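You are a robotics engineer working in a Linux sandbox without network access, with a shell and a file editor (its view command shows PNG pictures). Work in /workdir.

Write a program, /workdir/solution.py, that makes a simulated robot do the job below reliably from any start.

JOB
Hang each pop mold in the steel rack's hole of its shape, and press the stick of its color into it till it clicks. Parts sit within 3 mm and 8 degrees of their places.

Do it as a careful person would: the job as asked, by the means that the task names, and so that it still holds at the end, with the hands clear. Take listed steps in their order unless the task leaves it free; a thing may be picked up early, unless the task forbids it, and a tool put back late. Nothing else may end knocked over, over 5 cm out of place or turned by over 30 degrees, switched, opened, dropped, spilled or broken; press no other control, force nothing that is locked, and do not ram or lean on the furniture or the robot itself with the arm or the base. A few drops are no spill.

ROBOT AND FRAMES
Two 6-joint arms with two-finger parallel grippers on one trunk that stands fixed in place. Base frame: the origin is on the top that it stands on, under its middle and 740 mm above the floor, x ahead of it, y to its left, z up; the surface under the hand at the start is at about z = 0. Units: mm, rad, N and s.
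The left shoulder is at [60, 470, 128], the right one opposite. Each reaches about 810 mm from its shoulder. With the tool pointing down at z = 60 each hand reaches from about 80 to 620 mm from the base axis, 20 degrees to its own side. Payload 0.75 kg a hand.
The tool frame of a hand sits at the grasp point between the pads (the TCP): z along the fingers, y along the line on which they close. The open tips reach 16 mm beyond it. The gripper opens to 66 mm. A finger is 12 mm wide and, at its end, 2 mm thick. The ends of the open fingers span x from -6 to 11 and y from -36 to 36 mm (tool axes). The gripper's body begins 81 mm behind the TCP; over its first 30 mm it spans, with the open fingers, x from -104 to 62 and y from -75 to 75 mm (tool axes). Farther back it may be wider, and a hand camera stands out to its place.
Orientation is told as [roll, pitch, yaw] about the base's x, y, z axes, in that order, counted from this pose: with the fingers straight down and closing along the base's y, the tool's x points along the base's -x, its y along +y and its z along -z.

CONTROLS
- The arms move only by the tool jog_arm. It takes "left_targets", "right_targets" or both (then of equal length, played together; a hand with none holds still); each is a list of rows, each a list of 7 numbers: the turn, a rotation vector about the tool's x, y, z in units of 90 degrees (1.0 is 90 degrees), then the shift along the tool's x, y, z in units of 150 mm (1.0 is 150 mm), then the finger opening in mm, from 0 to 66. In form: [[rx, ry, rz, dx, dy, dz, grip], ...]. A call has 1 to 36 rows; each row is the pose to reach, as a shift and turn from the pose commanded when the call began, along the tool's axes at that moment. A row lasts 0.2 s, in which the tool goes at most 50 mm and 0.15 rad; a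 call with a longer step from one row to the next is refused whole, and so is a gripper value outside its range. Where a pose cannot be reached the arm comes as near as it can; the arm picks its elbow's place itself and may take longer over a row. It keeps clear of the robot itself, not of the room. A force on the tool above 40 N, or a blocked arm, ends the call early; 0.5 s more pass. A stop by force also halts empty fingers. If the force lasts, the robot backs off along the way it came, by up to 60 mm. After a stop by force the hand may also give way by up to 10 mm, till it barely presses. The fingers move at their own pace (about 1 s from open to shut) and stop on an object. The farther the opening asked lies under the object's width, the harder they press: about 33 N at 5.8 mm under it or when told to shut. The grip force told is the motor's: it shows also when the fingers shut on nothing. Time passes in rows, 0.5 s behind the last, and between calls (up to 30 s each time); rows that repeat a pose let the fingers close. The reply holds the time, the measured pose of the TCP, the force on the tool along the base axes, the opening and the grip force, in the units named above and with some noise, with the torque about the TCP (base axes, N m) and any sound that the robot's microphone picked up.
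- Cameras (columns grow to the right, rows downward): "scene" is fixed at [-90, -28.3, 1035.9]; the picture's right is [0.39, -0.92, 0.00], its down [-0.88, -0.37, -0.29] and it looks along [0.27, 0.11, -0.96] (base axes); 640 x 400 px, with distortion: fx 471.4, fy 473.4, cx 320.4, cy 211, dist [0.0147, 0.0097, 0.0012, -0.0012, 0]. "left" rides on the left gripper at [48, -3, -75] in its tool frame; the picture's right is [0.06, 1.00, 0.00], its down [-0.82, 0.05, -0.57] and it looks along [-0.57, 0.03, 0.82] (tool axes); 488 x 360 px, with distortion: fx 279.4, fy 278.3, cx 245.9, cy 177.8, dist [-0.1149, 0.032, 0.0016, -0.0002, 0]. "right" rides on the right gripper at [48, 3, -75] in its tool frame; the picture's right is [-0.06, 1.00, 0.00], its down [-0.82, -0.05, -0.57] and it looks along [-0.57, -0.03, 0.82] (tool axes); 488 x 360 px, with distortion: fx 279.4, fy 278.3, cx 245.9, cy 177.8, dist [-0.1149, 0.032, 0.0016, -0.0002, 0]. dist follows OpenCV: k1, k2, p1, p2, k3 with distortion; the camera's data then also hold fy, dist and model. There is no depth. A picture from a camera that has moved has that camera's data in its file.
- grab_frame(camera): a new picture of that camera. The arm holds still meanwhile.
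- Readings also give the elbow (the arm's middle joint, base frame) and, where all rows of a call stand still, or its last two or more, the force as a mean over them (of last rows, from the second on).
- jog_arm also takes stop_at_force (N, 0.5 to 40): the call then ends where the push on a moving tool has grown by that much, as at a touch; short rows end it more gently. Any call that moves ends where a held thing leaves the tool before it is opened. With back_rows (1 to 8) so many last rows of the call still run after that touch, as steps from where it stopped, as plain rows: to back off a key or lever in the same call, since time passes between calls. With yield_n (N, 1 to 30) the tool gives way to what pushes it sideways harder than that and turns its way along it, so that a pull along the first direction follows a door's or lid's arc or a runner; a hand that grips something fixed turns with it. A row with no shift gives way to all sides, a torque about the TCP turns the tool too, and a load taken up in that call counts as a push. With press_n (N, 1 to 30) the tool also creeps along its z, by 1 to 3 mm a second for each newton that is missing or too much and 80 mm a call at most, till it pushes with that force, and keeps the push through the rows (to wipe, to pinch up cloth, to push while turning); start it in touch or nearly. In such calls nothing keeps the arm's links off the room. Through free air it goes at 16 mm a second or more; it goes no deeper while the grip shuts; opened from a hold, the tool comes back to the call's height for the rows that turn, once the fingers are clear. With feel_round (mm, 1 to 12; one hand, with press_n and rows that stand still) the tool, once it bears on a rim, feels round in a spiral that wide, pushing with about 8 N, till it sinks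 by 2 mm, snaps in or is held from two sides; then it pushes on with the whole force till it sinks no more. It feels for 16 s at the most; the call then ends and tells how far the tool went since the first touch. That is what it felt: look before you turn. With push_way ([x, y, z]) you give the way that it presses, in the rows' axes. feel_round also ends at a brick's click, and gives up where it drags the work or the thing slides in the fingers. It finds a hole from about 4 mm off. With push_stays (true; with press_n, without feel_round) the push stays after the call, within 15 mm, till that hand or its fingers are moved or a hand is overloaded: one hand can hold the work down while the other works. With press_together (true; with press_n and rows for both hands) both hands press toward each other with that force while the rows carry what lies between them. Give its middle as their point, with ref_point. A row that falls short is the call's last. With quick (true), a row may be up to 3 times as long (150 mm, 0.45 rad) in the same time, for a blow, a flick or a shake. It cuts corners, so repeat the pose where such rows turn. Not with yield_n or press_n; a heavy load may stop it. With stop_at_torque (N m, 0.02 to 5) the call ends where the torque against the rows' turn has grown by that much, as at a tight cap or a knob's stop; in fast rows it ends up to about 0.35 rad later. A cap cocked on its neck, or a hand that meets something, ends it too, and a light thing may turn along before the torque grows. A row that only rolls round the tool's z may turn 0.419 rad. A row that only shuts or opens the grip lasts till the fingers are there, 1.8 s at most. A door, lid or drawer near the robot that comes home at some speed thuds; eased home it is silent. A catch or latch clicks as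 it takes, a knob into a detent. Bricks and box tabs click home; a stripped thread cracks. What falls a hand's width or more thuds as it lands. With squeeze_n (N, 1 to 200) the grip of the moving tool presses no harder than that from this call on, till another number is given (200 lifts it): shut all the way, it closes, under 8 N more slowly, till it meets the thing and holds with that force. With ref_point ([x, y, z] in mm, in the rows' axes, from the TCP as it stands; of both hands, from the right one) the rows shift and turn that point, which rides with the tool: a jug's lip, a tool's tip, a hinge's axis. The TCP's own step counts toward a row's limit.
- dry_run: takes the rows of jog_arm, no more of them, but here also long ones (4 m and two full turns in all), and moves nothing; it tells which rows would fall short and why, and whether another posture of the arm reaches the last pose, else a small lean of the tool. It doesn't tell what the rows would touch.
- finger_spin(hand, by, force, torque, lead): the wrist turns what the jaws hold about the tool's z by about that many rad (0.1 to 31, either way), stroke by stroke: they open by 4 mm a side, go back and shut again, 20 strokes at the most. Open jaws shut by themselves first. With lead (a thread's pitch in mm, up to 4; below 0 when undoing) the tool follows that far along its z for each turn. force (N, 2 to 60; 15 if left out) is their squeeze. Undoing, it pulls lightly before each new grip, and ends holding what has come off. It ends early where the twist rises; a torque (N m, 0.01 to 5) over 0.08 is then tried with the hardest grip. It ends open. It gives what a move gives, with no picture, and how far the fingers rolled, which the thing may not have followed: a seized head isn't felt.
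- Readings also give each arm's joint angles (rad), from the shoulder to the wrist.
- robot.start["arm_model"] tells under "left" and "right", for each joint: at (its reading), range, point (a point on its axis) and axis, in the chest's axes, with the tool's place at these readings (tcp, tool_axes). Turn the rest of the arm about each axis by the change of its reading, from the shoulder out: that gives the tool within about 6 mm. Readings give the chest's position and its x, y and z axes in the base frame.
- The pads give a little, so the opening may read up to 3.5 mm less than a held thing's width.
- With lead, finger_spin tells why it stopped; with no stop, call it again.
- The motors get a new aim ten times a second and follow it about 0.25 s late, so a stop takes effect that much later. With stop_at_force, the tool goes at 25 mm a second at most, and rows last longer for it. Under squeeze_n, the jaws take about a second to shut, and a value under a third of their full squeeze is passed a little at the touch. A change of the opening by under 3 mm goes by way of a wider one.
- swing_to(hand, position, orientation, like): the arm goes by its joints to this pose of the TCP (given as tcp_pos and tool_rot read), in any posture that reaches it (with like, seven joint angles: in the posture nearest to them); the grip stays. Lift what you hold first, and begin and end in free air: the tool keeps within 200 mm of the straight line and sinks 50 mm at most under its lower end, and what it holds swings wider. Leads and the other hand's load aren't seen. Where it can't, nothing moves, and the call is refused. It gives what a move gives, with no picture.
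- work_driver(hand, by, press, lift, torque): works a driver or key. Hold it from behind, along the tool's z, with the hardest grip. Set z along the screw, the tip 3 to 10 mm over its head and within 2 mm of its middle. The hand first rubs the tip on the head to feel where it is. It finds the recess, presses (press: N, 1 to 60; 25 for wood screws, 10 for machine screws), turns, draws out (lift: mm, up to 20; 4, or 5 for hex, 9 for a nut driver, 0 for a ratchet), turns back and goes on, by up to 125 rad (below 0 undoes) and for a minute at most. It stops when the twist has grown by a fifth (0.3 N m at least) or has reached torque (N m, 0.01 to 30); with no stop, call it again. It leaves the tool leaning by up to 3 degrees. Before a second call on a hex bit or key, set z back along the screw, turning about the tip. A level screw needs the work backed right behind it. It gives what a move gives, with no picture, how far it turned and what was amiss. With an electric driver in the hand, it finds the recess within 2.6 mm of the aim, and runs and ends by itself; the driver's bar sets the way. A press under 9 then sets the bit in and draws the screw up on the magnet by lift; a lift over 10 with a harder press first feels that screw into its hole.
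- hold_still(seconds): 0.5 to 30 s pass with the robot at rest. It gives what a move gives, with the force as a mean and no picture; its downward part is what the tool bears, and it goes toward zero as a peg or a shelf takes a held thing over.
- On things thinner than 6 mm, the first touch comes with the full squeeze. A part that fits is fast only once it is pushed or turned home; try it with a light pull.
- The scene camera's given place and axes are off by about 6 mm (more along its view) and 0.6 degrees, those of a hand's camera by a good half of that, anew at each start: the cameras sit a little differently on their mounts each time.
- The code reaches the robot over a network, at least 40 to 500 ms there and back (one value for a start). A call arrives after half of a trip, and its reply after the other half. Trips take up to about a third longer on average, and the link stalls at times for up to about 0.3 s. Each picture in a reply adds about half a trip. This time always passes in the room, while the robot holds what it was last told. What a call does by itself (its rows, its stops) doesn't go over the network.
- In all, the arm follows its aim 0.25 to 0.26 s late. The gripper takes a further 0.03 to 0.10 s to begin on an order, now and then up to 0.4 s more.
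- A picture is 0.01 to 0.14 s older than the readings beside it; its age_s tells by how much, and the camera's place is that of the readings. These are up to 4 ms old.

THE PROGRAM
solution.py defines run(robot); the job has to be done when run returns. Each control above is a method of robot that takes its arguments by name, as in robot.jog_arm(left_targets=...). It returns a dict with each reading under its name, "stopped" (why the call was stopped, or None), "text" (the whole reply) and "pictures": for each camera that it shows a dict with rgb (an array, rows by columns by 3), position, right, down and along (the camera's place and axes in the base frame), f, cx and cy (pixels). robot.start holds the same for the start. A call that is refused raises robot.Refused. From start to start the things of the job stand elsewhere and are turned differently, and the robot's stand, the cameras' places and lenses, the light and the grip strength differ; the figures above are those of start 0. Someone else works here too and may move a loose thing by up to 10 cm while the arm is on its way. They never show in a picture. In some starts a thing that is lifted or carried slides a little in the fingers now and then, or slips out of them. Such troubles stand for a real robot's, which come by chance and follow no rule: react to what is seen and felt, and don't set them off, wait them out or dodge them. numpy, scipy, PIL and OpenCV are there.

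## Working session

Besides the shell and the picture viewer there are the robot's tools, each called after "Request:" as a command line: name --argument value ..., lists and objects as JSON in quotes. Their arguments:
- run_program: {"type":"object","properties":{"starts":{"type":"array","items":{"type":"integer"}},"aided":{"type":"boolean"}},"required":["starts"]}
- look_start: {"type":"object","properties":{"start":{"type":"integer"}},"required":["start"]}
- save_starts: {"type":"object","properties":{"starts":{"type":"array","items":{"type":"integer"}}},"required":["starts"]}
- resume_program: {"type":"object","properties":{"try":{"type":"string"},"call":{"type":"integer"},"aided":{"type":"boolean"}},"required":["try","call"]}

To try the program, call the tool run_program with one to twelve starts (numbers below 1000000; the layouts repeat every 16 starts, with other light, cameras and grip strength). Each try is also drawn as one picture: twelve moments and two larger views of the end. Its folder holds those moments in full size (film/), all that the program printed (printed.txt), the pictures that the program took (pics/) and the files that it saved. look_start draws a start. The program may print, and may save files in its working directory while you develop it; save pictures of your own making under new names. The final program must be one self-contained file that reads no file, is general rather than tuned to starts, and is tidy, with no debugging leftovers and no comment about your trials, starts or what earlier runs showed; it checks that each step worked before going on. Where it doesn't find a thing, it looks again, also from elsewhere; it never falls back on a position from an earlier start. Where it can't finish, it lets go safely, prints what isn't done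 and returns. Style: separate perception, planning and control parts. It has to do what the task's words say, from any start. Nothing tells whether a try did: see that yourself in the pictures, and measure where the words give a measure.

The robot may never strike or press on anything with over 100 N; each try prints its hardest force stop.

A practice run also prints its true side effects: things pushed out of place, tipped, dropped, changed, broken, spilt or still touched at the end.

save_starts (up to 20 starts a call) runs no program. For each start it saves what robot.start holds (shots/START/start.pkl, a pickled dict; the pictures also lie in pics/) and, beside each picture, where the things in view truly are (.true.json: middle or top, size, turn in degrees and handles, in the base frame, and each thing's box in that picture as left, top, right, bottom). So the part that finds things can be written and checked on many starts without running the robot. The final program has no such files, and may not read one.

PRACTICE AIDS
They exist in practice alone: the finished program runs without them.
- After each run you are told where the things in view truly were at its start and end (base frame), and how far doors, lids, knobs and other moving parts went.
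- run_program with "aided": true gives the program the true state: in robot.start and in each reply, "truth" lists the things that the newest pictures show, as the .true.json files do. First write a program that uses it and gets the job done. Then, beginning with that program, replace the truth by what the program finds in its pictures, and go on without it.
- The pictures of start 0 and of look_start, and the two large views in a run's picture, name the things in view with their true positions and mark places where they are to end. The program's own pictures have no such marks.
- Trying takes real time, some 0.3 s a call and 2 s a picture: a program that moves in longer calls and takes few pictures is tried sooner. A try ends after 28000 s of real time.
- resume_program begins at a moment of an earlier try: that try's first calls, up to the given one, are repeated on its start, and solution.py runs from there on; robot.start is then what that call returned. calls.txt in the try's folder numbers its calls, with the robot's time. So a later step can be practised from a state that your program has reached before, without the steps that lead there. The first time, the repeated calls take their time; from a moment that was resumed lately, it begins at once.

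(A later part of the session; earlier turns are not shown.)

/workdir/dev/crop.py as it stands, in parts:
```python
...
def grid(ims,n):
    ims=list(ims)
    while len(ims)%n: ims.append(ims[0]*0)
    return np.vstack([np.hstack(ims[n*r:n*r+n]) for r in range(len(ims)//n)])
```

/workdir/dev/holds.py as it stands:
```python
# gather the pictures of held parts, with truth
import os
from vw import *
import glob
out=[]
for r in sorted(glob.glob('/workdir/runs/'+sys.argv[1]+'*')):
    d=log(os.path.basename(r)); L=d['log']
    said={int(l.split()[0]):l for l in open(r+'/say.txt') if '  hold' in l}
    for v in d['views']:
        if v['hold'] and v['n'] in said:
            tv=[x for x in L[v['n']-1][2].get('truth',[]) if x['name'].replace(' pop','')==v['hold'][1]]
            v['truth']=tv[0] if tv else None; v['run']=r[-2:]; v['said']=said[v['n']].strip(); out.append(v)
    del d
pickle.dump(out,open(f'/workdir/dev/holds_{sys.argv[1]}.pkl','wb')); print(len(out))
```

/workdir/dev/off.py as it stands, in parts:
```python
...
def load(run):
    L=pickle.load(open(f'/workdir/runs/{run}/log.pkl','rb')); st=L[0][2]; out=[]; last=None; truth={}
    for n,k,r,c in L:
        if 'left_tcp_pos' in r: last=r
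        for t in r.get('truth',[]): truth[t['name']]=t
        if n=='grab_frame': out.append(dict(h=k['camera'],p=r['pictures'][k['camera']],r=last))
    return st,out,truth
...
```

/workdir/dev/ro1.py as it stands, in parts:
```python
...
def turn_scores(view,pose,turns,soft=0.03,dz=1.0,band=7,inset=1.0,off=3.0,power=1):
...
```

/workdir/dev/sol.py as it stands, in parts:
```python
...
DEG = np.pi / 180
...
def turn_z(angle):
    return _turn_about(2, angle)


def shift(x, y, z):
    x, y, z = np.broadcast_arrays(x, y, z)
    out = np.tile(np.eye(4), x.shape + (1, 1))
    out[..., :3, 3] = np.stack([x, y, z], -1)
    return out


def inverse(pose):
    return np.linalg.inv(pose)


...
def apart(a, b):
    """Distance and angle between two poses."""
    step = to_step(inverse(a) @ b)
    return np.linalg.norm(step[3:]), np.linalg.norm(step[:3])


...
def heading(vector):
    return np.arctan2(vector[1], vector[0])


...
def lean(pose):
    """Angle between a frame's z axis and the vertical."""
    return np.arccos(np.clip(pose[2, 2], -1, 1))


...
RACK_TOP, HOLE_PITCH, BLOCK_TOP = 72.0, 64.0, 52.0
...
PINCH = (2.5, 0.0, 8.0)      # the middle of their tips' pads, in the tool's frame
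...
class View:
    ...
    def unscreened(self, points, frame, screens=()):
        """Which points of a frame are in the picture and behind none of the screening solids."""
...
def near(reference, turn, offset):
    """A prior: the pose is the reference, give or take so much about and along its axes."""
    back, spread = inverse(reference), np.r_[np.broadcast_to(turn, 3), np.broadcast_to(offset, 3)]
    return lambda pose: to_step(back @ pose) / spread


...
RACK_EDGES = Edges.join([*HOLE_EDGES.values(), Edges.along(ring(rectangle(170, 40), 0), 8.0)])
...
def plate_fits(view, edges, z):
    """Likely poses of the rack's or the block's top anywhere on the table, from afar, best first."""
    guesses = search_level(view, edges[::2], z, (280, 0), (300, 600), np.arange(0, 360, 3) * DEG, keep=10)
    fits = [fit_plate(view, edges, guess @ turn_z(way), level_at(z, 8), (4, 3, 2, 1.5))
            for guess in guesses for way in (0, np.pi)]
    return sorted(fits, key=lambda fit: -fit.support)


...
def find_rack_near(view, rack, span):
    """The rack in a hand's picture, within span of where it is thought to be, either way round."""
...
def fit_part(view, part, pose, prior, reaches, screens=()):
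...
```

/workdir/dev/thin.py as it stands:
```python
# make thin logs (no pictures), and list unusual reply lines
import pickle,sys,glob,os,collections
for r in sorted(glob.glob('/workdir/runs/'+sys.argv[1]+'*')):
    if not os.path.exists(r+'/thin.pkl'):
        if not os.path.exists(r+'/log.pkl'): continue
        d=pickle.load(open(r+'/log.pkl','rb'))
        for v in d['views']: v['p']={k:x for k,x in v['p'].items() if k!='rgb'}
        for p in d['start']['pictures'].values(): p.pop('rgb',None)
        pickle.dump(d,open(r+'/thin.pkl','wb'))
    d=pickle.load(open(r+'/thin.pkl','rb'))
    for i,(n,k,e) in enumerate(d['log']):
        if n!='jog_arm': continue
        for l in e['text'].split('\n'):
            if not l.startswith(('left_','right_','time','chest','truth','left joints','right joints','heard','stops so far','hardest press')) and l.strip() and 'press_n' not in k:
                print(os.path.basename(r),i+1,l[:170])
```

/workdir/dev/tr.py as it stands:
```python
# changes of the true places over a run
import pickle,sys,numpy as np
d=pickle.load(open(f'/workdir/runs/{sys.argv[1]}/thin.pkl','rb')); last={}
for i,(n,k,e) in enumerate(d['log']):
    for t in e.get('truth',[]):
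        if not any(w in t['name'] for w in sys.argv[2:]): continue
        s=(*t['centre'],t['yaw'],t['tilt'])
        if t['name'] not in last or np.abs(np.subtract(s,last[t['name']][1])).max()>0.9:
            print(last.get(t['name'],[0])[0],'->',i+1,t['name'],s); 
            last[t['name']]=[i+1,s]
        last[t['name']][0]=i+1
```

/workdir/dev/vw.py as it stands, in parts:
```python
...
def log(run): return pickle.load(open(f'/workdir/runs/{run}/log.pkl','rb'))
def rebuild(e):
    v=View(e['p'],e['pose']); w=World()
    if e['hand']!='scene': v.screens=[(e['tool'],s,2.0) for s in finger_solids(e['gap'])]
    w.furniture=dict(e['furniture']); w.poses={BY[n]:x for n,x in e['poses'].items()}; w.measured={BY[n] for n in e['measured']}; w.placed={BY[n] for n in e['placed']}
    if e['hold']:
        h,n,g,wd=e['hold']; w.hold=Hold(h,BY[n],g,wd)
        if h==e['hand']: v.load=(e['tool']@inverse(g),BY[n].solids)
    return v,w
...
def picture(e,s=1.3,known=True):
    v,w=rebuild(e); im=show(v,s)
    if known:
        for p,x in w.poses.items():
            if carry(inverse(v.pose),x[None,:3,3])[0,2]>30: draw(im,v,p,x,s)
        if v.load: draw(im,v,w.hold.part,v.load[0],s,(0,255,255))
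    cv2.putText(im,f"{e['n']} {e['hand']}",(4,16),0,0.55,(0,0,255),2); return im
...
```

Request:
run_program --starts '[57,44,65,52,53,54,55,58,34,35]' --aided true

```text
start 57: the program ran to its end; ended at 1399 s after 982 calls; force stops 0; side effects: none; picture: runs/016_start57/film.png
truly, at the start (base frame, mm): steel mold rack middle [239.0, -45.0, 36.0], turned 11.0 degrees; red pop mold middle [25.0, 290.0, 41.0], turned 102.0 degrees; yellow pop mold middle [31.0, 213.0, 41.0], turned -101.0 degrees; green pop mold middle [443.0, 240.0, 41.0], turned 154.0 degrees; purple pop mold middle [288.0, 302.0, 41.0], turned -54.0 degrees; orange pop mold middle [394.0, 108.0, 41.0], turned -60.0 degrees; red pop stick middle [151.0, -213.0, 56.0], turned 41.0 degrees; yellow pop stick middle [392.0, -317.0, 27.0], turned -6.0 degrees; green pop stick middle [203.0, -404.0, 23.0], turned -34.0 degrees; purple pop stick middle [114.0, -254.0, 27.0], turned -92.0 degrees; orange pop stick middle [487.0, -177.0, 27.0], turned 92.0 degrees; ice pop leaflet middle [641.0, -85.0, 133.0], turned -86.0 degrees; drying block middle [219.0, -241.0, 26.0], turned -90.0 degrees
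truly, at the end (base frame, mm): steel mold rack middle [239.0, -45.0, 36.0], turned 11.0 degrees; red pop mold middle [177.0, -57.0, 49.0], turned -127.0 degrees; yellow pop mold middle [365.0, -21.0, 49.0], turned 100.0 degrees; green pop mold middle [303.0, -33.0, 49.0], turned -170.0 degrees; orange pop mold middle [239.0, -44.0, 49.0], turned -49.0 degrees; red pop stick middle [177.0, -57.0, 88.0], turned 11.0 degrees; yellow pop stick middle [365.0, -21.0, 88.0], turned 11.0 degrees; green pop stick middle [303.0, -33.0, 88.0], turned -169.0 degrees; purple pop stick middle [113.0, -68.0, 88.0], turned 11.0 degrees; orange pop stick middle [239.0, -44.0, 88.0], turned -169.0 degrees; drying block middle [219.0, -241.0, 26.0], turned -90.0 degrees

start 44: the program ran to its end; ended at 1160 s after 641 calls; force stops 0; side effects: none; picture: runs/016_start44/film.png
truly, at the start (base frame, mm): steel mold rack middle [291.0, 55.0, 36.0], turned 179.0 degrees; red pop mold middle [176.0, 307.0, 41.0], turned -46.0 degrees; yellow pop mold middle [263.0, 173.0, 41.0], turned 47.0 degrees; green pop mold middle [306.0, 471.0, 41.0], turned 125.0 degrees; purple pop mold middle [317.0, 256.0, 41.0], turned -93.0 degrees; orange pop mold middle [208.0, 382.0, 21.0], turned -96.0 degrees; red pop stick middle [65.0, -273.0, 56.0], turned -25.0 degrees; yellow pop stick middle [343.0, -147.0, 27.0], turned 42.0 degrees; green pop stick middle [44.0, -121.0, 27.0], turned -57.0 degrees; purple pop stick middle [386.0, -271.0, 27.0], turned 76.0 degrees; orange pop stick middle [373.0, -202.0, 27.0], turned -55.0 degrees; drying block middle [136.0, -254.0, 26.0], turned -101.0 degrees; ice pop leaflet middle [617.0, 89.0, 133.0], turned -81.0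 degrees
truly, at the end (base frame, mm): steel mold rack middle [291.0, 56.0, 36.0], turned 179.0 degrees; red pop mold middle [355.0, 56.0, 49.0], turned -30.0 degrees; yellow pop mold middle [164.0, 57.0, 49.0], turned 89.0 degrees; green pop mold middle [227.0, 57.0, 49.0], turned -1.0 degrees; purple pop mold middle [419.0, 53.0, 49.0], turned -61.0 degrees; orange pop mold middle [291.0, 57.0, 49.0], turned -120.0 degrees; red pop stick middle [355.0, 56.0, 88.0], turned 179.0 degrees; yellow pop stick middle [164.0, 57.0, 88.0], turned 180.0 degrees; green pop stick middle [227.0, 57.0, 88.0], turned 179.0 degrees; purple pop stick middle [419.0, 53.0, 88.0], turned 179.0 degrees; orange pop stick middle [291.0, 57.0, 88.0], turned -1.0 degrees; drying block middle [136.0, -254.0, 26.0], turned -101.0 degrees

start 65: the program ran to its end; ended at 1108 s after 606 calls; force stops 0; side effects: none; picture: runs/016_start65/film.png
truly, at the start (base frame, mm): steel mold rack middle [236.0, 15.0, 36.0], turned 85.0 degrees; red pop mold middle [242.0, 256.0, 41.0], turned 69.0 degrees; yellow pop mold middle [261.0, 345.0, 41.0], turned 15.0 degrees; green pop mold middle [379.0, 66.0, 41.0], turned 56.0 degrees; purple pop mold middle [36.0, 290.0, 41.0], turned 43.0 degrees; orange pop mold middle [382.0, 281.0, 41.0], turned 109.0 degrees; red pop stick middle [150.0, -159.0, 27.0], turned 44.0 degrees; yellow pop stick middle [425.0, 2.0, 27.0], turned 169.0 degrees; green pop stick middle [515.0, -302.0, 27.0], turned 9.0 degrees; purple pop stick middle [414.0, -248.0, 27.0], turned 18.0 degrees; orange pop stick middle [137.0, -258.0, 57.0], turned 62.0 degrees; drying block middle [201.0, -298.0, 26.0], turned -90.0 degrees; ice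 pop leaflet middle [606.0, 131.0, 133.0], turned -82.0 degrees
truly, at the end (base frame, mm): steel mold rack middle [236.0, 15.0, 36.0], turned 85.0 degrees; red pop mold middle [231.0, -49.0, 49.0], turned 52.0 degrees; yellow pop mold middle [248.0, 141.0, 49.0], turned -5.0 degrees; green pop mold middle [242.0, 78.0, 49.0], turned 84.0 degrees; purple pop mold middle [225.0, -113.0, 49.0], turned -155.0 degrees; orange pop mold middle [236.0, 14.0, 49.0], turned 86.0 degrees; red pop stick middle [231.0, -49.0, 88.0], turned 85.0 degrees; yellow pop stick middle [248.0, 141.0, 88.0], turned 86.0 degrees; green pop stick middle [242.0, 78.0, 88.0], turned -95.0 degrees; purple pop stick middle [225.0, -113.0, 88.0], turned -95.0 degrees; orange pop stick middle [236.0, 14.0, 88.0], turned 85.0 degrees; drying block middle [201.0, -298.0, 26.0], turned -90.0 degrees

start 52: the program ran to its end; ended at 1023 s after 571 calls; force stops 0; side effects: none; picture: runs/016_start52/film.png
truly, at the start (base frame, mm): steel mold rack middle [169.0, 115.0, 36.0], turned -103.0 degrees; red pop mold middle [318.0, 422.0, 41.0], turned 109.0 degrees; yellow pop mold middle [141.0, 580.0, 41.0], turned -154.0 degrees; green pop mold middle [420.0, 142.0, 41.0], turned 128.0 degrees; purple pop mold middle [310.0, 188.0, 41.0], turned -11.0 degrees; orange pop mold middle [165.0, 366.0, 41.0], turned 107.0 degrees; red pop stick middle [496.0, -302.0, 27.0], turned 28.0 degrees; yellow pop stick middle [446.0, -125.0, 27.0], turned 27.0 degrees; green pop stick middle [103.0, -237.0, 27.0], turned 148.0 degrees; purple pop stick middle [365.0, -344.0, 27.0], turned -73.0 degrees; orange pop stick middle [296.0, -252.0, 57.0], turned 113.0 degrees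; ice pop leaflet middle [611.0, 193.0, 133.0], turned -102.0 degrees; drying block middle [260.0, -189.0, 26.0], turned -84.0 degrees
truly, at the end (base frame, mm): steel mold rack middle [169.0, 115.0, 36.0], turned -103.0 degrees; yellow pop mold middle [140.0, -9.0, 49.0], turned 77.0 degrees; green pop mold middle [154.0, 52.0, 49.0], turned 76.0 degrees; orange pop mold middle [169.0, 116.0, 49.0], turned 77.0 degrees; red pop stick middle [183.0, 177.0, 88.0], turned -100.0 degrees; yellow pop stick middle [140.0, -9.0, 88.0], turned -103.0 degrees; green pop stick middle [154.0, 52.0, 88.0], turned -105.0 degrees; purple pop stick middle [197.0, 239.0, 88.0], turned 77.0 degrees; orange pop stick middle [169.0, 116.0, 88.0], turned 78.0 degrees; drying block middle [260.0, -189.0, 26.0], turned -84.0 degrees

start 53: the program ran to its end; ended at 1669 s after 765 calls; force stops 0; side effects: none; picture: runs/016_start53/film.png
truly, at the start (base frame, mm): steel mold rack middle [235.0, 28.0, 36.0], turned -86.0 degrees; red pop mold middle [93.0, -16.0, 41.0], turned -52.0 degrees; yellow pop mold middle [198.0, 319.0, 41.0], turned -101.0 degrees; green pop mold middle [223.0, 444.0, 41.0], turned -178.0 degrees; purple pop mold middle [71.0, 132.0, 41.0], turned 160.0 degrees; orange pop mold middle [365.0, 332.0, 41.0], turned -66.0 degrees; red pop stick middle [404.0, -381.0, 27.0], turned 175.0 degrees; yellow pop stick middle [420.0, -593.0, 27.0], turned -101.0 degrees; green pop stick middle [350.0, -106.0, 27.0], turned -129.0 degrees; purple pop stick middle [204.0, -389.0, 57.0], turned 99.0 degrees; orange pop stick middle [-19.0, -88.0, 27.0], turned 67.0 degrees; ice pop leaflet middle [544.0, 30.0, 133.0], turned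 -83.0 degrees; drying block middle [251.0, -338.0, 26.0], turned -70.0 degrees
truly, at the end (base frame, mm): steel mold rack middle [235.0, 28.0, 36.0], turned -86.0 degrees; red pop mold middle [230.0, 91.0, 49.0], turned -149.0 degrees; yellow pop mold middle [243.0, -99.0, 49.0], turned -86.0 degrees; green pop mold middle [238.0, -36.0, 49.0], turned -87.0 degrees; purple pop mold middle [227.0, 155.0, 49.0], turned 154.0 degrees; orange pop mold middle [235.0, 28.0, 49.0], turned -86.0 degrees; red pop stick middle [230.0, 91.0, 88.0], turned 94.0 degrees; yellow pop stick middle [243.0, -99.0, 88.0], turned 94.0 degrees; green pop stick middle [238.0, -36.0, 88.0], turned -85.0 degrees; purple pop stick middle [227.0, 155.0, 88.0], turned -86.0 degrees; orange pop stick middle [235.0, 28.0, 88.0], turned -86.0 degrees; drying block middle [251.0, -338.0, 26.0], turned -70.0 degrees

start 54: the program ran to its end; ended at 1488 s after 713 calls; force stops 0; side effects: none; picture: runs/016_start54/film.png
truly, at the start (base frame, mm): steel mold rack middle [302.0, -88.0, 36.0], turned -99.0 degrees; red pop mold middle [121.0, 174.0, 41.0], turned -88.0 degrees; yellow pop mold middle [270.0, 172.0, 41.0], turned -115.0 degrees; green pop mold middle [356.0, 161.0, 41.0], turned 131.0 degrees; purple pop mold middle [160.0, -97.0, 41.0], turned 68.0 degrees; orange pop mold middle [227.0, 326.0, 41.0], turned -70.0 degrees; red pop stick middle [485.0, -473.0, 27.0], turned -106.0 degrees; yellow pop stick middle [284.0, -648.0, 27.0], turned -13.0 degrees; green pop stick middle [108.0, -95.0, 27.0], turned -28.0 degrees; purple pop stick middle [105.0, -245.0, 27.0], turned -13.0 degrees; orange pop stick middle [294.0, -443.0, 57.0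], turned -86.0 degrees; drying block middle [262.0, -446.0, 26.0], turned -86.0 degrees; pop bag carton middle [670.0, 390.0, 85.0], turned -97.0 degrees; ice pop leaflet middle [581.0, -127.0, 133.0], turned -83.0 degrees
truly, at the end (base frame, mm): steel mold rack middle [302.0, -88.0, 36.0], turned -99.0 degrees; red pop mold middle [312.0, -25.0, 49.0], turned -24.0 degrees; yellow pop mold middle [283.0, -214.0, 49.0], turned 172.0 degrees; green pop mold middle [293.0, -151.0, 49.0], turned 81.0 degrees; purple pop mold middle [322.0, 38.0, 49.0], turned 141.0 degrees; orange pop mold middle [302.0, -88.0, 49.0], turned -39.0 degrees; red pop stick middle [312.0, -25.0, 88.0], turned -98.0 degrees; yellow pop stick middle [283.0, -214.0, 88.0], turned 82.0 degrees; green pop stick middle [293.0, -151.0, 88.0], turned 82.0 degrees; purple pop stick middle [322.0, 38.0, 88.0], turned -98.0 degrees; orange pop stick middle [302.0, -88.0, 88.0], turned -95.0 degrees; drying block middle [262.0, -446.0, 26.0], turned -86.0 degrees

start 55: the program ran to its end; ended at 313 s after 77 calls; force stops 0; side effects: none; picture: runs/016_start55/film.png
truly, at the start (base frame, mm): steel mold rack middle [196.0, 172.0, 36.0], turned -88.0 degrees; red pop mold middle [348.0, 154.0, 41.0], turned -117.0 degrees; yellow pop mold middle [42.0, 204.0, 41.0], turned 104.0 degrees; green pop mold middle [197.0, 461.0, 41.0], turned -169.0 degrees; purple pop mold middle [362.0, 257.0, 41.0], turned -34.0 degrees; orange pop mold middle [341.0, 393.0, 41.0], turned 164.0 degrees; red pop stick middle [151.0, -307.0, 56.0], turned 35.0 degrees; yellow pop stick middle [382.0, 52.0, 27.0], turned 22.0 degrees; green pop stick middle [407.0, 120.0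, 23.0], turned -39.0 degrees; purple pop stick middle [24.0, -274.0, 27.0], turned 136.0 degrees; orange pop stick middle [332.0, -349.0, 27.0], turned 1.0 degrees; ice pop leaflet middle [590.0, 44.0, 133.0], turned -92.0 degrees; drying block middle [195.0, -205.0, 26.0], turned -90.0 degrees
truly, at the end (base frame, mm): steel mold rack middle [196.0, 172.0, 36.0], turned -88.0 degrees; red pop mold middle [348.0, 154.0, 41.0], turned -117.0 degrees; yellow pop mold middle [42.0, 204.0, 41.0], turned 104.0 degrees; green pop mold middle [197.0, 461.0, 41.0], turned -169.0 degrees; purple pop mold middle [362.0, 257.0, 41.0], turned -34.0 degrees; orange pop mold middle [341.0, 393.0, 41.0], turned 164.0 degrees; red pop stick middle [151.0, -307.0, 56.0], turned 35.0 degrees; yellow pop stick middle [382.0, 52.0, 27.0], turned 22.0 degrees; green pop stick middle [407.0, 120.0, 23.0], turned -39.0 degrees; purple pop stick middle [24.0, -274.0, 27.0], turned 136.0 degrees; orange pop stick middle [332.0, -349.0, 27.0], turned 1.0 degrees; drying block middle [195.0, -205.0, 26.0], turned -90.0 degrees; pop bag carton middle [620.0, 590.0, 85.0], turned -97.0 degrees
Stopped early: the rack was not found.
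Not done: the purple mold was not seen in its place.
Not done: the red mold was not seen in its place.
Not done: the orange mold was not seen in its place.
Not done: the green mold was not seen in its place.
Not done: the yellow mold was not seen in its place.
Not done: the purple stick was not seen in its place.
Not done: the red stick was not seen in its place.
Not done: the orange stick was not seen in its place.
Not done: the green stick was not seen in its place.
Not done: the yellow stick was not seen in its place.

start 58: the program ran to its end; ended at 1317 s after 678 calls; force stops 0; side effects: none; picture: runs/016_start58/film.png
truly, at the start (base frame, mm): steel mold rack middle [337.0, -18.0, 36.0], turned -93.0 degrees; red pop mold middle [211.0, -97.0, 41.0], turned -33.0 degrees; yellow pop mold middle [308.0, 208.0, 41.0], turned 63.0 degrees; green pop mold middle [223.0, 57.0, 41.0], turned -141.0 degrees; purple pop mold middle [272.0, 313.0, 41.0], turned -4.0 degrees; orange pop mold middle [448.0, 214.0, 41.0], turned 134.0 degrees; red pop stick middle [112.0, -201.0, 27.0], turned -19.0 degrees; yellow pop stick middle [403.0, -330.0, 23.0], turned -41.0 degrees; green pop stick middle [277.0, -239.0, 57.0], turned -90.0 degrees; purple pop stick middle [388.0, -442.0, 27.0], turned -58.0 degrees; orange pop stick middle [27.0, -233.0, 27.0], turned -48.0 degrees; drying block middle [245.0, -305.0, 26.0], turned -90.0 degrees; ice pop leaflet middle [538.0, -77.0, 133.0], turned -95.0 degrees
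truly, at the end (base frame, mm): steel mold rack middle [337.0, -18.0, 36.0], turned -93.0 degrees; red pop mold middle [341.0, 45.0, 49.0], turned 74.0 degrees; yellow pop mold middle [330.0, -145.0, 49.0], turned -3.0 degrees; green pop mold middle [334.0, -81.0, 49.0], turned -93.0 degrees; purple pop mold middle [345.0, 109.0, 49.0], turned 27.0 degrees; orange pop mold middle [338.0, -18.0, 49.0], turned 87.0 degrees; red pop stick middle [341.0, 45.0, 88.0], turned 86.0 degrees; yellow pop stick middle [330.0, -145.0, 88.0], turned -87.0 degrees; green pop stick middle [334.0, -81.0, 88.0], turned -95.0 degrees; purple pop stick middle [345.0, 109.0, 88.0], turned -93.0 degrees; orange pop stick middle [338.0, -18.0, 88.0], turned -94.0 degrees; drying block middle [245.0, -305.0, 26.0], turned -90.0 degrees

start 34: the program ran to its end; ended at 1427 s after 685 calls; force stops 0; side effects: none; picture: runs/016_start34/film.png
truly, at the start (base frame, mm): steel mold rack middle [244.0, 42.0, 36.0], turned -93.0 degrees; red pop mold middle [354.0, 30.0, 41.0], turned -60.0 degrees; yellow pop mold middle [141.0, 269.0, 41.0], turned -103.0 degrees; green pop mold middle [114.0, 104.0, 41.0], turned 115.0 degrees; purple pop mold middle [282.0, 359.0, 41.0], turned -72.0 degrees; orange pop mold middle [397.0, 191.0, 41.0], turned -180.0 degrees; red pop stick middle [117.0, -218.0, 27.0], turned -67.0 degrees; yellow pop stick middle [262.0, -455.0, 27.0], turned -115.0 degrees; green pop stick middle [411.0, -313.0, 27.0], turned -16.0 degrees; purple pop stick middle [150.0, -169.0, 27.0], turned 81.0 degrees; orange pop stick middle [388.0, -22.0, 27.0], turned 32.0 degrees; drying block middle [250.0, -266.0, 26.0], turned -92.0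 degrees; ice pop leaflet middle [629.0, -51.0, 133.0], turned -91.0 degrees
truly, at the end (base frame, mm): steel mold rack middle [244.0, 42.0, 36.0], turned -93.0 degrees; red pop mold middle [247.0, 106.0, 49.0], turned 146.0 degrees; yellow pop mold middle [238.0, -84.0, 49.0], turned 87.0 degrees; green pop mold middle [241.0, -22.0, 49.0], turned -94.0 degrees; purple pop mold middle [250.0, 169.0, 49.0], turned -93.0 degrees; orange pop mold middle [244.0, 42.0, 49.0], turned 147.0 degrees; red pop stick middle [247.0, 106.0, 88.0], turned 88.0 degrees; yellow pop stick middle [238.0, -84.0, 88.0], turned -94.0 degrees; green pop stick middle [241.0, -22.0, 88.0], turned -94.0 degrees; purple pop stick middle [250.0, 169.0, 88.0], turned 87.0 degrees; orange pop stick middle [244.0, 42.0, 88.0], turned -93.0 degrees; drying block middle [250.0, -266.0, 26.0], turned -92.0 degrees

start 35: the program ran to its end; ended at 1344 s after 716 calls; force stops 0; side effects: none; picture: runs/016_start35/film.png
truly, at the start (base frame, mm): steel mold rack middle [261.0, 98.0, 36.0], turned -85.0 degrees; red pop mold middle [142.0, 159.0, 41.0], turned 88.0 degrees; yellow pop mold middle [368.0, 556.0, 41.0], turned 77.0 degrees; green pop mold middle [245.0, 515.0, 41.0], turned 52.0 degrees; purple pop mold middle [412.0, 218.0, 41.0], turned -35.0 degrees; orange pop mold middle [273.0, 361.0, 41.0], turned -12.0 degrees; red pop stick middle [420.0, -436.0, 27.0], turned -159.0 degrees; yellow pop stick middle [383.0, -123.0, 27.0], turned 5.0 degrees; green pop stick middle [24.0, -256.0, 27.0], turned 77.0 degrees; purple pop stick middle [92.0, 13.0, 27.0], turned 20.0 degrees; orange pop stick middle [339.0, -27.0, 27.0], turned -62.0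 degrees; drying block middle [245.0, -205.0, 26.0], turned -90.0 degrees; ice pop leaflet middle [612.0, 191.0, 133.0], turned -101.0 degrees; pop bag carton middle [670.0, 590.0, 85.0], turned -97.0 degrees
truly, at the end (base frame, mm): steel mold rack middle [261.0, 98.0, 36.0], turned -85.0 degrees; yellow pop mold middle [273.0, -29.0, 49.0], turned 4.0 degrees; green pop mold middle [268.0, 34.0, 49.0], turned -85.0 degrees; red pop stick middle [255.0, 161.0, 88.0], turned -85.0 degrees; yellow pop stick middle [273.0, -29.0, 88.0], turned -84.0 degrees; green pop stick middle [268.0, 34.0, 88.0], turned 93.0 degrees; purple pop stick middle [251.0, 225.0, 88.0], turned -86.0 degrees; orange pop stick middle [261.0, 97.0, 88.0], turned 95.0 degrees; drying block middle [245.0, -205.0, 26.0], turned -90.0 degrees
```

```bash
cd /workdir/dev; python3 thin.py 016 2>&1 | tail -20 | cut -c1-160; for r in ../runs/016_*; do echo "== $r"; grep -E "CASE|INJECT|SETBACK|not seated|not found|refind|lay down|seen False" $r/say.txt | cut -c1-130 | awk '{k=$0; sub(/^[0-9]+ /,"",k); if(k==p){c++} else {if(c)print "   (x"c+1")"; c=0; print}; p=k}' | head -24; done
```

```text
016_start57 580 right hand out of reach, approached as far as the arm can: row 2 (row 2: the arm would meet the robot's body; short by 4.0 mm and 0.0 rad)
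== ../runs/016_start34
0 CASE I
118 INJECT I 60 20 5
127 not seated red mold
129 refind rack (np.float64(62.84199154468505), np.float64(0.0868224007294792))
== ../runs/016_start35
0 CASE J
75 INJECT J -60 50 20
78   home seen False [0. 0. 0.]
   (x2)
82 refind rack (np.float64(78.06886126887564), np.float64(0.34913409245220195))
82 SETBACK purple mold Setback('the place for the purple mold is not where it was')
== ../runs/016_start44
0 CASE B
187 INJECT B -50 40 -7
190   home seen False [0. 0. 0.]
   (x2)
195 refind rack (np.float64(63.77300010370887), np.float64(0.12404697655467395))
195 SETBACK green mold Setback('the place for the green mold is not where it was')
== ../runs/016_start52
0 CASE D
124 SETBACK orange mold Setback('the orange mold is no longer in front of the fingers')
348 INJECT D 30 55 6
351   home seen False [0. 0. 0.]
   (x2)
355 refind rack (np.float64(62.18580857937698), np.float64(0.10289201094211856))
355 SETBACK red stick Setback('the place for the red stick is not where it was')
== ../runs/016_start53
0 CASE E
55 not found purple mold [ 214.3 -369.7   27.3]
286 INJECT E
493 lay down orange stick [  40.  -165.    49.8]
== ../runs/016_start54
0 CASE F
== ../runs/016_start55
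0 CASE G
== ../runs/016_start57
0 CASE A
58 SETBACK purple mold Setback('the purple mold is no longer in front of the fingers')
79 INJECT A 45 -55 8
79 SETBACK purple mold Setback('the left arm does not reach so far')
110   home seen False [0. 0. 0.]
   (x2)
114 refind rack (np.float64(70.65062119906732), np.float64(0.14220402682448716))
114 SETBACK purple mold Setback('the place for the purple mold is not where it was')
142 not found red mold [ 144.9 -212.3  134. ]
== ../runs/016_start58
0 CASE H
291 not found purple stick [318.2 368.7  25.8]
429 INJECT H 25 -15 3
436 SETBACK red stick Setback('the red stick met something on its way down')
441   home seen False [0. 0. 0.]
   (x2)
445 refind rack (np.float64(32.99229716611258), np.float64(0.06559312725359227))
445 SETBACK red stick Setback('the place for the red stick is not where it was')
== ../runs/016_start65
0 CASE C
135 INJECT C 20 10 4
141 SETBACK orange mold Setback('the orange mold met something on its way down')
146   home seen False [0. 0. 0.]
   (x2)
150 refind rack (np.float64(22.247912966540397), np.float64(0.07447989399756917))
150 SETBACK orange mold Setback('the place for the orange mold is not where it was')
```

```bash
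cd /workdir/dev; awk '$1>=284 && $1<=315' ../runs/016_start53/say.txt | cut -c1-150; echo ...; awk '$1>=478 && $1<=530' ../runs/016_start53/say.txt | grep -v adv | cut -c1-170; echo ... 58; grep -n "found yellow stick" ../runs/016_start58/say.txt; awk '/found yellow stick/{f=1} f' ../runs/016_start58/say.txt | grep -v adv | head -24 | cut -c1-150; python3 tr.py 016_start58 "yellow pop stick" | tail -8
```

```text
285     adv -0.82 [ 1.5 -0.8 -0.5] 1.95
286 INJECT E
291 seated purple stick right [2.1 0.7 0.1 1.9]
293 pick purple stick left slant 0 tilt 0 12.6 to [227.  160.2  91.7] 0 True
298   last look [-0.  -0.1 -1.8  0.3 -0.4  0.6]
302     adv 0.56 [ 0.9 -0.8  0.6] 1.38
304     adv 0.46 [-0.3 -0.3  0.3] 0.42
306   gripped 11.1
307   pre-press [ 0.  -0.   0.1] [-1.0, 0.9, 0.9]
308 HEARD/STOP snap None
308   press 8 False [ 0.4 -0.4 -1. ] [-1.3, 1.3, 8.6] snap None
309   eased [ 0.3 -0.4 -0.9] [-1.1, 0.6, 4.1]
315 seated purple stick right [4.3 6.  0.  0.2]
...
480 found orange stick right [  40.6 -224.9   22.8] 63
482 pick orange stick right slant 43 tilt 20 21.6 to [236.1  30.4  92.8] 0 True
484   last look [ 0.2 -0.3  0.8 -0.2 -0.7 -0. ]
491   gripped 20.8
493   hold 20.8 [  0.  -17.7   0.2   1.    0.3   1.9]
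493 lay down orange stick [  40.  -165.    49.8]
503 found orange stick right [ 39.8 -75.1  26.6] 117
505 pick orange stick right slant 15 tilt 132 11.8 to [ 445.  -405.    25.8] 116 False
507   last look [ 0.3 -0.7 -1.3  0.6 -0.4  1.3]
514   gripped 10.9
516   hold 11.0 [ 0.9  5.9  0.6 -0.8  0.3 -0. ]
517 put orange stick [ 490.  -375.    25.8] False
520   hold 11.0 [-0.   4.5 -0.8 -0.6  0.1  0.9]
529 found orange stick right [ 492.2 -374.7   26.3] 117
... 58
242:595 found yellow stick right [ 398.4 -330.6   23.7] 64
254:626 found yellow stick right [173.8 -87.9  24. ] 63
595 found yellow stick right [ 398.4 -330.6   23.7] 64
597 pick yellow stick right slant 8 tilt 72 21.6 to [175.  -90.   23.9] 63 False
600   last look [-2.   0.2 -1.9  0.  -0.3  0.2]
609   gripped 22.0
611   hold 22.0 [ 1.4 -0.3  0.  -0.9  0.3  0.5]
612 put yellow stick [175.  -90.   23.9] False
615   hold 21.7 [ 0.   0.4 -1.3 -0.3  0.3 -0.2]
626 found yellow stick right [173.8 -87.9  24. ] 63
628 pick yellow stick right slant 43 tilt 20 21.6 to [ 323.1 -145.9   91.3] 0 True
632   last look [ 0.3  0.7  3.   0.7 -0.3  1.1]
641   gripped 22.4
643   hold 22.4 [-1.2 -1.2 -1.8 -0.5 -0.1 -0.3]
644 put yellow stick [ 323.1 -145.9   91.3] True
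648   home seen True [1.7 0.  0.4]
650   hold 22.3 [ 0.1  1.6  0.6 -0.6  0.   0.7]
657   pre-press [ 0.2 -0.4  1.3] [1.8, 3.0, 0.9]
658 HEARD/STOP snap None
658   press 8 False [ 0.8 -0.3 -2.2] [-3.0, -2.6, 10.6] snap None
659   eased [ 0.7 -0.4 -2.2] [-0.9, -2.8, 4.1]
664 seated yellow stick right [0.5 1.1 0.  2.5]
667 seated purple stick left [2.  2.7 0.1 6.9]
669 seated red stick left [4.5 3.3 0.  4.4]
672 seated orange stick right [1.6 4.3 0.  0.1]
674 seated green stick right [4.1 3.8 0.  0.4]
0 -> 3 yellow pop stick (403.0, -330.0, 23.0, -41.0, 63)
604 -> 611 yellow pop stick (401.0, -331.0, 108.0, -41.0, 64)
611 -> 615 yellow pop stick (180.0, -90.0, 111.0, 123.0, 62)
615 -> 626 yellow pop stick (180.0, -88.0, 23.0, 121.0, 63)
636 -> 643 yellow pop stick (178.0, -90.0, 108.0, 121.0, 63)
643 -> 648 yellow pop stick (372.0, -144.0, 202.0, 177.0, 36)
648 -> 650 yellow pop stick (328.0, -144.0, 178.0, -87.0, 2)
650 -> 664 yellow pop stick (330.0, -145.0, 88.0, -87.0, 0)
```

```bash
cd /workdir/dev; cat > sk.py <<'E'
from vw import *
d=log('016_start55'); true=shift(196,172,72)@turn_z(-88*DEG); ims=[]
for e in d['views']:
    if e['hand']=='scene': continue
    v,w=rebuild(e); vis=v.unscreened(RACK_EDGES.points,true).mean()
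    if vis>0.3:
        t=time.time(); f=plate_fits(v,RACK_EDGES,RACK_TOP)[0]; g=find_rack_near(v,true,60)
        print(e['n'],e['hand'],round(vis,2),'far',round(f.support),f.count,np.round(apart(f.pose,true),2),'near',round(g.support),g.count,np.round(apart(g.pose,true),2),round(time.time()-t)); ims.append(picture(e,0.87))
print(len(RACK_EDGES),len(d['views']))
cv2.imwrite('/workdir/view/a.png',grid(ims[:6],3))
E
python3 sk.py
```

```text
21 left 0.62 far 111 169 [15.77  0.07] near 146 164 [15.63  0.1 ] 7
45 left 0.47 far 89 106 [19.48  0.05] near 98 107 [22.62  0.09] 5
57 left 0.55 far 101 136 [33.88  0.04] near 121 125 [35.08  0.09] 6
258 26
```

```bash
cd /workdir/dev; cat y1.py; python3 y1.py 014 | tail -12 | cut -c1-200;  python3 y1.py 015 | tail -12 | cut -c1-200
```

```text
from off import *
import glob
BY={p.name:p for p in PARTS}
rows=[]
for r in sorted(glob.glob('/workdir/runs/'+sys.argv[1]+'*')):
    d=pickle.load(open(r+'/thin.pkl','rb')); T={k.replace(' pop',''):v for k,v in d['truth'].items()}; L=d['log']
    if 'steel mold rack' not in T: continue
    ry=T['steel mold rack']['yaw']; out=[]
    for p in STICKS.values():
        t=T.get(p.name)
        if t is None or abs(t['centre'][2]-88)>3: continue
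        err=(t['yaw']-ry+90)%180-90
        vs=[v for v in d['views'] if v['hold'] and v['hold'][1]==p.name]
        v=vs[-1]; n=v['n']; hand=v['hold'][0]
        nxt=[u for u in d['views'] if u['n']>n][0]
        # final grasp = inverse(place)@tool ; the last view is before the last measure, so use the press pose
        i=[i for i in range(n,nxt['n']) if 'press_n' in L[i][1]]
        e=L[i[0]-1][2]; e2=L[i[-1]][2]
        K=Kinematics(d['start']['arm_model'][hand],np.array(d['start']['chest position'])); cal=Calibration({hand:K},d['seats']); cal.errors=d['errors']
        def flat(e):
            tool=cal.tool(hand,K.solve(readpose(e,hand))); y=tool[:3,1]
            return (heading(y)/DEG-ry+45)%90-45, np.arcsin(y[2])/DEG, 180-lean(tool)/DEG
        tv=[x for x in L[n-1][2].get('truth',[]) if x['name'].replace(' pop','')==p.name]
        y=v['tool'][:3,1]; hov=(tv[0]['yaw']-heading(y)/DEG+45)%90-45 if tv else np.nan
        a,b=flat(e),flat(e2); rows.append((err,a[0],b[0],hov))
        out.append(f"{p.name[0]}{hand[0].upper()} w{v['hold'][3]:.0f} s{a[2]:.0f} err{err:+.0f} jaw{a[0]:+.1f}/{b[0]:+.1f} rel{hov:+.0f}")
    print(r[-2:],' | '.join(out))
rows=np.array(rows); print('rms err',rows[:,0].std(),'err-jaw',(rows[:,0]-rows[:,2]).std(),'jaw',rows[:,2].std(),'rel',np.nanstd(rows[:,3]))
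21 pR w13 s32 err-1 jaw-0.5/-0.6 rel-0 | rL w22 s15 err+0 jaw-0.2/-0.2 rel+0 | oR w22 s18 err+0 jaw+0.1/+0.3 rel-0 | gR w13 s21 err-1 jaw-0.4/-0.7 rel-1 | yR w22 s18 err-1 jaw+0.0/+0.1 rel-1
23 pL w22 s20 err+0 jaw+1.2/+1.3 rel-2 | rL w22 s21 err+0 jaw+0.9/+0.9 rel-1 | oL w22 s19 err+2 jaw+2.2/+2.3 rel-0 | gL w22 s28 err-2 jaw+2.1/+2.1 rel-4 | yL w22 s18 err+1 jaw+2.0/+2.0 rel-1
25 pR w22 s17 err+1 jaw+0.7/+0.7 rel-0 | rR w22 s2 err-49 jaw+0.3/+0.2 rel-45 | oR w22 s19 err+2 jaw+0.6/+0.5 rel+2 | gL w22 s20 err+1 jaw+0.5/+0.7 rel+1 | yR w22 s35 err+1 jaw+1.0/+0.8 rel+0
27 pL w22 s21 err+1 jaw+1.6/+1.8 rel-0 | rL w22 s19 err-1 jaw-0.8/-1.3 rel+0 | oR w22 s18 err+0 jaw+0.2/+0.4 rel+0 | gR w22 s19 err+0 jaw-0.4/-0.2 rel-0 | yR w22 s18 err+0 jaw-0.3/+0.0 rel-1
28 pL w13 s17 err-1 jaw-0.8/-1.0 rel-1 | rR w13 s45 err+1 jaw+0.3/-0.1 rel+1 | oR w22 s18 err+1 jaw+0.6/+0.6 rel+0 | gR w22 s18 err+0 jaw+1.0/+0.7 rel-1 | yR w22 s18 err+1 jaw+1.4/+1.2 rel+1
30 pR w22 s17 err+0 jaw-0.1/-0.1 rel-0 | rR w22 s21 err-2 jaw-1.5/-1.6 rel-1 | oR w22 s19 err+2 jaw-0.8/-0.3 rel+4 | gL w22 s18 err+5 jaw-3.7/-4.0 rel+10 | yL w22 s20 err+1 jaw-0.1/-0.6 rel+2
38 pL w22 s19 err+0 jaw+0.5/+0.6 rel-0 | rR w22 s19 err+1 jaw+0.8/+1.2 rel-0 | oR w22 s1 err+4 jaw-3.6/-3.5 rel+10 | gR w22 s18 err+0 jaw+0.9/+0.6 rel-1 | yR w22 s17 err+1 jaw+1.0/+1.3 rel-1
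41 pR w22 s15 err-1 jaw-1.0/-1.2 rel+0 | rR w22 s1 err+0 jaw-0.8/-0.9 rel+1 | oL w22 s18 err+1 jaw+0.0/+0.0 rel+0 | gR w22 s19 err-2 jaw+0.0/-0.2 rel-2 | yR w22 s35 err+0 jaw-0.0/-0.2 rel+0
43 pL w22 s16 err-1 jaw-1.0/-0.8 rel+0 | rL w22 s19 err-1 jaw-0.8/-0.8 rel-1 | oR w22 s18 err+0 jaw-0.1/+0.2 rel-1 | gR w22 s19 err-3 jaw+0.2/+0.7 rel-4 | yR w22 s19 err+0 jaw-0.6/-0.3 rel+0
46 pR w22 s18 err+0 jaw-0.1/-0.3 rel-0 | rR w22 s20 err+1 jaw+1.0/+0.8 rel+0 | oR w22 s20 err-2 jaw+0.2/-0.0 rel-2 | gL w22 s18 err-1 jaw-0.2/-0.4 rel-1 | yL w22 s19 err+0 jaw-0.1/-0.7 rel-0
47 pL w22 s17 err+2 jaw+2.5/+2.6 rel-0 | rL w22 s22 err+2 jaw+3.6/+3.4 rel-2 | oR w22 s32 err+0 jaw+1.0/+1.2 rel-1 | gR w22 s19 err+1 jaw+1.5/+1.6 rel-1 | yR w22 s18 err+0 jaw+1.1/+1.2 rel-2
rms err 6.458650529844967 err-jaw 6.570006029236706 jaw 1.263894481479163 rel 6.1185273087584715
35 pL w22 s21 err-2 jaw-0.7/-0.8 rel-1 | rL w22 s18 err+0 jaw+0.3/-0.1 rel+0 | oL w22 s17 err+0 jaw+0.2/+0.1 rel-0 | gR w22 s18 err+0 jaw+0.2/+0.5 rel-1 | yR w22 s18 err+0 jaw-0.7/-0.5 rel+1
40 pL w22 s21 err-4 jaw+42.7/+42.8 rel+43 | rL w13 s19 err+0 jaw+0.0/+0.0 rel-0 | oL w22 s22 err+2 jaw+2.0/+2.2 rel-0 | gL w22 s19 err-1 jaw-0.8/-1.0 rel+0 | yR w22 s16 err+0 jaw+0.1/+0.2 rel+0
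44 pL w13 s27 err+0 jaw+0.6/+0.4 rel-0 | rR w22 s26 err+1 jaw+0.5/+0.3 rel+1 | oR w22 s18 err+0 jaw-0.0/-0.1 rel-0 | gR w22 s19 err+1 jaw-1.8/-2.0 rel+5 | yR w22 s18 err+0 jaw+0.7/+0.6 rel-1
45 pL w22 s13 err+0 jaw-0.2/-0.1 rel+0 | rL w22 s13 err+0 jaw-0.3/-0.3 rel-0 | oL w22 s14 err+0 jaw+0.2/-0.2 rel-1 | gL w22 s20 err+2 jaw+1.9/+1.8 rel+0 | yR w22 s4 err+1 jaw+0.9/+1.1 rel-1
49 pR w22 s19 err+0 jaw-0.6/-0.4 rel+0 | rL w22 s6 err+0 jaw-0.4/-0.7 rel+1 | oR w13 s18 err-2 jaw-1.9/-2.1 rel+1 | gL w22 s15 err-1 jaw-0.9/-1.1 rel-0 | yL w22 s15 err+0 jaw-0.5/-1.0 rel+1
52 pL w22 s22 err+1 jaw+0.2/+0.2 rel+0 | rL w22 s21 err+0 jaw-0.1/-0.2 rel+0 | oR w13 s19 err+1 jaw+0.1/+0.2 rel+1 | gL w22 s18 err+0 jaw-0.8/-0.9 rel+1 | yR w22 s18 err+0 jaw+0.6/+0.4 rel-1
53 pR w13 s31 err-1 jaw-0.3/-0.4 rel-0 | rL w22 s15 err+1 jaw+1.3/+1.4 rel-1 | oR w22 s17 err+0 jaw+0.2/+0.4 rel-0 | gR w13 s19 err+3 jaw+3.6/+3.5 rel+0 | yR w22 s2 err+0 jaw-0.4/-0.3 rel+0
54 pL w22 s18 err+1 jaw+0.0/-0.0 rel+1 | rR w22 s19 err+1 jaw+0.9/+1.1 rel+0 | oR w22 s1 err+3 jaw-4.0/-3.8 rel+8 | gR w22 s16 err+1 jaw+0.8/+0.5 rel+0 | yR w22 s19 err+1 jaw+0.6/+0.8 rel-0
55 pL w22 s20 err+2 jaw+2.4/+2.5 rel-1 | rL w22 s20 err+0 jaw+1.6/+1.5 rel-1 | oL w22 s16 err+0 jaw+0.6/+0.7 rel-1 | gL w22 s29 err+0 jaw+1.8/+1.7 rel-3 | yL w22 s10 err+1 jaw+2.2/+2.0 rel-1
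57 pR w22 s21 err+0 jaw-0.4/-0.8 rel+2 | rR w13 s0 err+1 jaw+1.3/+1.3 rel+0 | oL w22 s19 err+1 jaw+0.6/+0.7 rel-0 | gR w22 s19 err-2 jaw+1.2/+0.8 rel-3 | yR w22 s27 err+0 jaw+0.0/-0.2 rel+1
58 pL w22 s13 err+0 jaw-1.0/-0.7 rel-0 | rL w22 s20 err-1 jaw-1.4/-1.7 rel+1 | oR w22 s13 err+0 jaw-0.9/-0.6 rel+0 | gR w13 s1 err-2 jaw-2.9/-2.8 rel+1 | yR w22 s17 err-1 jaw-1.2/-1.0 rel+0
rms err 1.1560228755906556 err-jaw 6.1241150099987625 jaw 5.609101610027211 rel 5.74386428714833
```

```bash
cd /workdir/dev; for b in 009 010 011 014 015 016; do python3 y1.py $b 2>/dev/null | python3 -c "
import sys,re
for l in sys.stdin:
    for m in re.finditer(r'(\w\w) w(\d+) s(\d+) err([-+]\d+) jaw([-+.\d]+)/([-+.\d]+) rel([-+]\d+)',l):
        err,jaw,rel=float(m[4]),float(m[6]),float(m[7])
        if abs(rel)>=4 or abs(err)>=4 or abs(err-jaw)>=4: print('$b',l[:2],m[0],' left over',round(err-jaw))
"; done
```

```text
011 17 oR w22 s21 err+0 jaw-3.0/-3.0 rel+4  left over 3
011 17 gL w22 s20 err+4 jaw+3.1/+3.3 rel+1  left over 1
011 18 pL w22 s21 err+5 jaw+4.8/+5.0 rel-0  left over 0
011 18 oL w22 s19 err-3 jaw-5.7/-5.8 rel+7  left over 3
011 19 pL w22 s20 err+5 jaw+4.4/+4.6 rel-0  left over 0
011 19 gL w22 s22 err+4 jaw+3.1/+3.1 rel+1  left over 1
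011 20 rL w22 s21 err+5 jaw+2.0/+2.0 rel+4  left over 3
011 20 oR w13 s18 err+4 jaw+3.2/+3.2 rel+0  left over 1
011 22 oR w22 s2 err-7 jaw-9.0/-9.0 rel+9  left over 2
011 24 pL w13 s19 err-7 jaw-6.6/-6.6 rel-0  left over 0
011 24 oL w22 s18 err+4 jaw+5.0/+4.9 rel-0  left over -1
011 26 rL w22 s18 err-1 jaw+2.8/+2.3 rel-8  left over -3
011 26 gR w13 s0 err-4 jaw-4.6/-4.6 rel+1  left over 1
011 27 pL w22 s20 err+4 jaw+4.9/+4.9 rel-2  left over -1
011 29 pL w22 s14 err+8 jaw+7.2/+7.4 rel+1  left over 1
011 29 gL w22 s20 err+4 jaw+3.6/+3.9 rel-0  left over 0
011 31 rL w22 s20 err+4 jaw+4.6/+4.9 rel-1  left over -1
011 31 oR w22 s18 err-1 jaw+8.0/+7.9 rel-10  left over -9
011 31 yR w22 s18 err+4 jaw+1.0/+6.7 rel-1  left over -3
014 23 gL w22 s28 err-2 jaw+2.1/+2.1 rel-4  left over -4
014 25 rR w22 s2 err-49 jaw+0.3/+0.2 rel-45  left over -49
014 30 oR w22 s19 err+2 jaw-0.8/-0.3 rel+4  left over 2
014 30 gL w22 s18 err+5 jaw-3.7/-4.0 rel+10  left over 9
014 38 oR w22 s1 err+4 jaw-3.6/-3.5 rel+10  left over 8
014 43 gR w22 s19 err-3 jaw+0.2/+0.7 rel-4  left over -4
015 40 pL w22 s21 err-4 jaw+42.7/+42.8 rel+43  left over -47
015 44 gR w22 s19 err+1 jaw-1.8/-2.0 rel+5  left over 3
015 54 oR w22 s1 err+3 jaw-4.0/-3.8 rel+8  left over 7
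```

```bash
cd /workdir/dev; python3 holds.py 015; python3 holds.py 016; cat > ro5.py <<'E'
from vw import *
import sol
from ro1 import turn_scores
turns=np.arange(-40,41,1.0)*DEG; rest_=[]
for b in ('011','014','015','016'):
  for e in pickle.load(open(f'holds_{b}.pkl','rb')):
    if 'stick' in e['hold'][1] and lean(e['hold'][2])>133*DEG and e['truth'] and e['truth']['tilt']<8 and e['hold'][3]>20:
        tool=e['tool']; rel=(e['truth']['yaw']-heading(tool[:3,1])/DEG+45)%90-45
        if e['gap']<21.5 and abs(rel)<5: rest_.append((e['gap'],abs(rel))); continue
        v,w=rebuild(e); v.load=None; hold=w.hold; x=tool@inverse(hold.grasp); pinch=tool@shift(*PINCH); carrier=inverse(x)@pinch
        res=[]
        for sp in (6,20):
            loose=near(x@carrier,(2.5*DEG,8*DEG,sp*DEG),(4,0.7,4))
            f=fit_part(v,hold.part,x,lambda p:loose(p@carrier),(14,10,6,4,3,2,2)); res.append(f.pose)
        R=lambda p:round((heading(p[:3,0])-heading(tool[:3,1]))/DEG+45)%90-45
        sc=turn_scores(v,res[0],turns,soft=0.4,band=5,dz=1.2,inset=0.8)
        print(b,e['run'],e['n'],e['hold'][1][:3],'gap',e['gap'],'true',round(rel),'was',R(x),'outline',R(res[0]),R(res[1]),'handle',R(res[0]@turn_z(turns[sc.argmax()])),round(sc.max()/sc[40],2))
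print(len(rest_),np.percentile([g for g,_ in rest_],[5,50,95]))
E
python3 ro5.py
```

```text
394
302
011 18 462 ora gap 21.9 true 7 was 4 outline 6 7 handle 9 1.01
011 22 499 ora gap 22.3 true 9 was 0 outline 9 9 handle 4 1.04
011 22 505 ora gap 22.2 true 9 was 9 outline 10 9 handle 4 1.04
011 26 408 red gap 22.4 true -8 was -2 outline -4 -4 handle -4 1.0
011 31 560 ora gap 22.2 true -10 was -5 outline -7 -7 handle -8 1.01
014 25 391 red gap 22.4 true -45 was 0 outline 0 -16 handle -39 1.17
014 25 396 red gap 22.4 true -45 was 0 outline 2 3 handle 3 1.0
014 30 637 gre gap 22.3 true 10 was 2 outline 7 8 handle 8 1.0
014 38 521 ora gap 22.2 true 9 was 0 outline 9 10 handle 3 1.05
014 38 527 ora gap 22.2 true 10 was 5 outline 8 9 handle 3 1.03
015 40 299 pur gap 22.3 true 43 was -45 outline -44 -44 handle -44 1.0
015 44 530 gre gap 21.4 true 5 was 1 outline 4 4 handle 8 1.04
015 54 493 ora gap 22.5 true 9 was 0 outline 8 8 handle 14 1.01
015 54 498 ora gap 22.2 true 8 was 4 outline 9 9 handle 16 1.02
016 54 539 ora gap 22.1 true 8 was 0 outline 7 8 handle 2 1.02
016 54 544 ora gap 22.1 true 8 was 4 outline 7 8 handle 15 1.03
016 58 650 yel gap 22.3 true 9 was 2 outline 4 5 handle 9 1.03
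193 [20.66 20.9  21.2 ]
```

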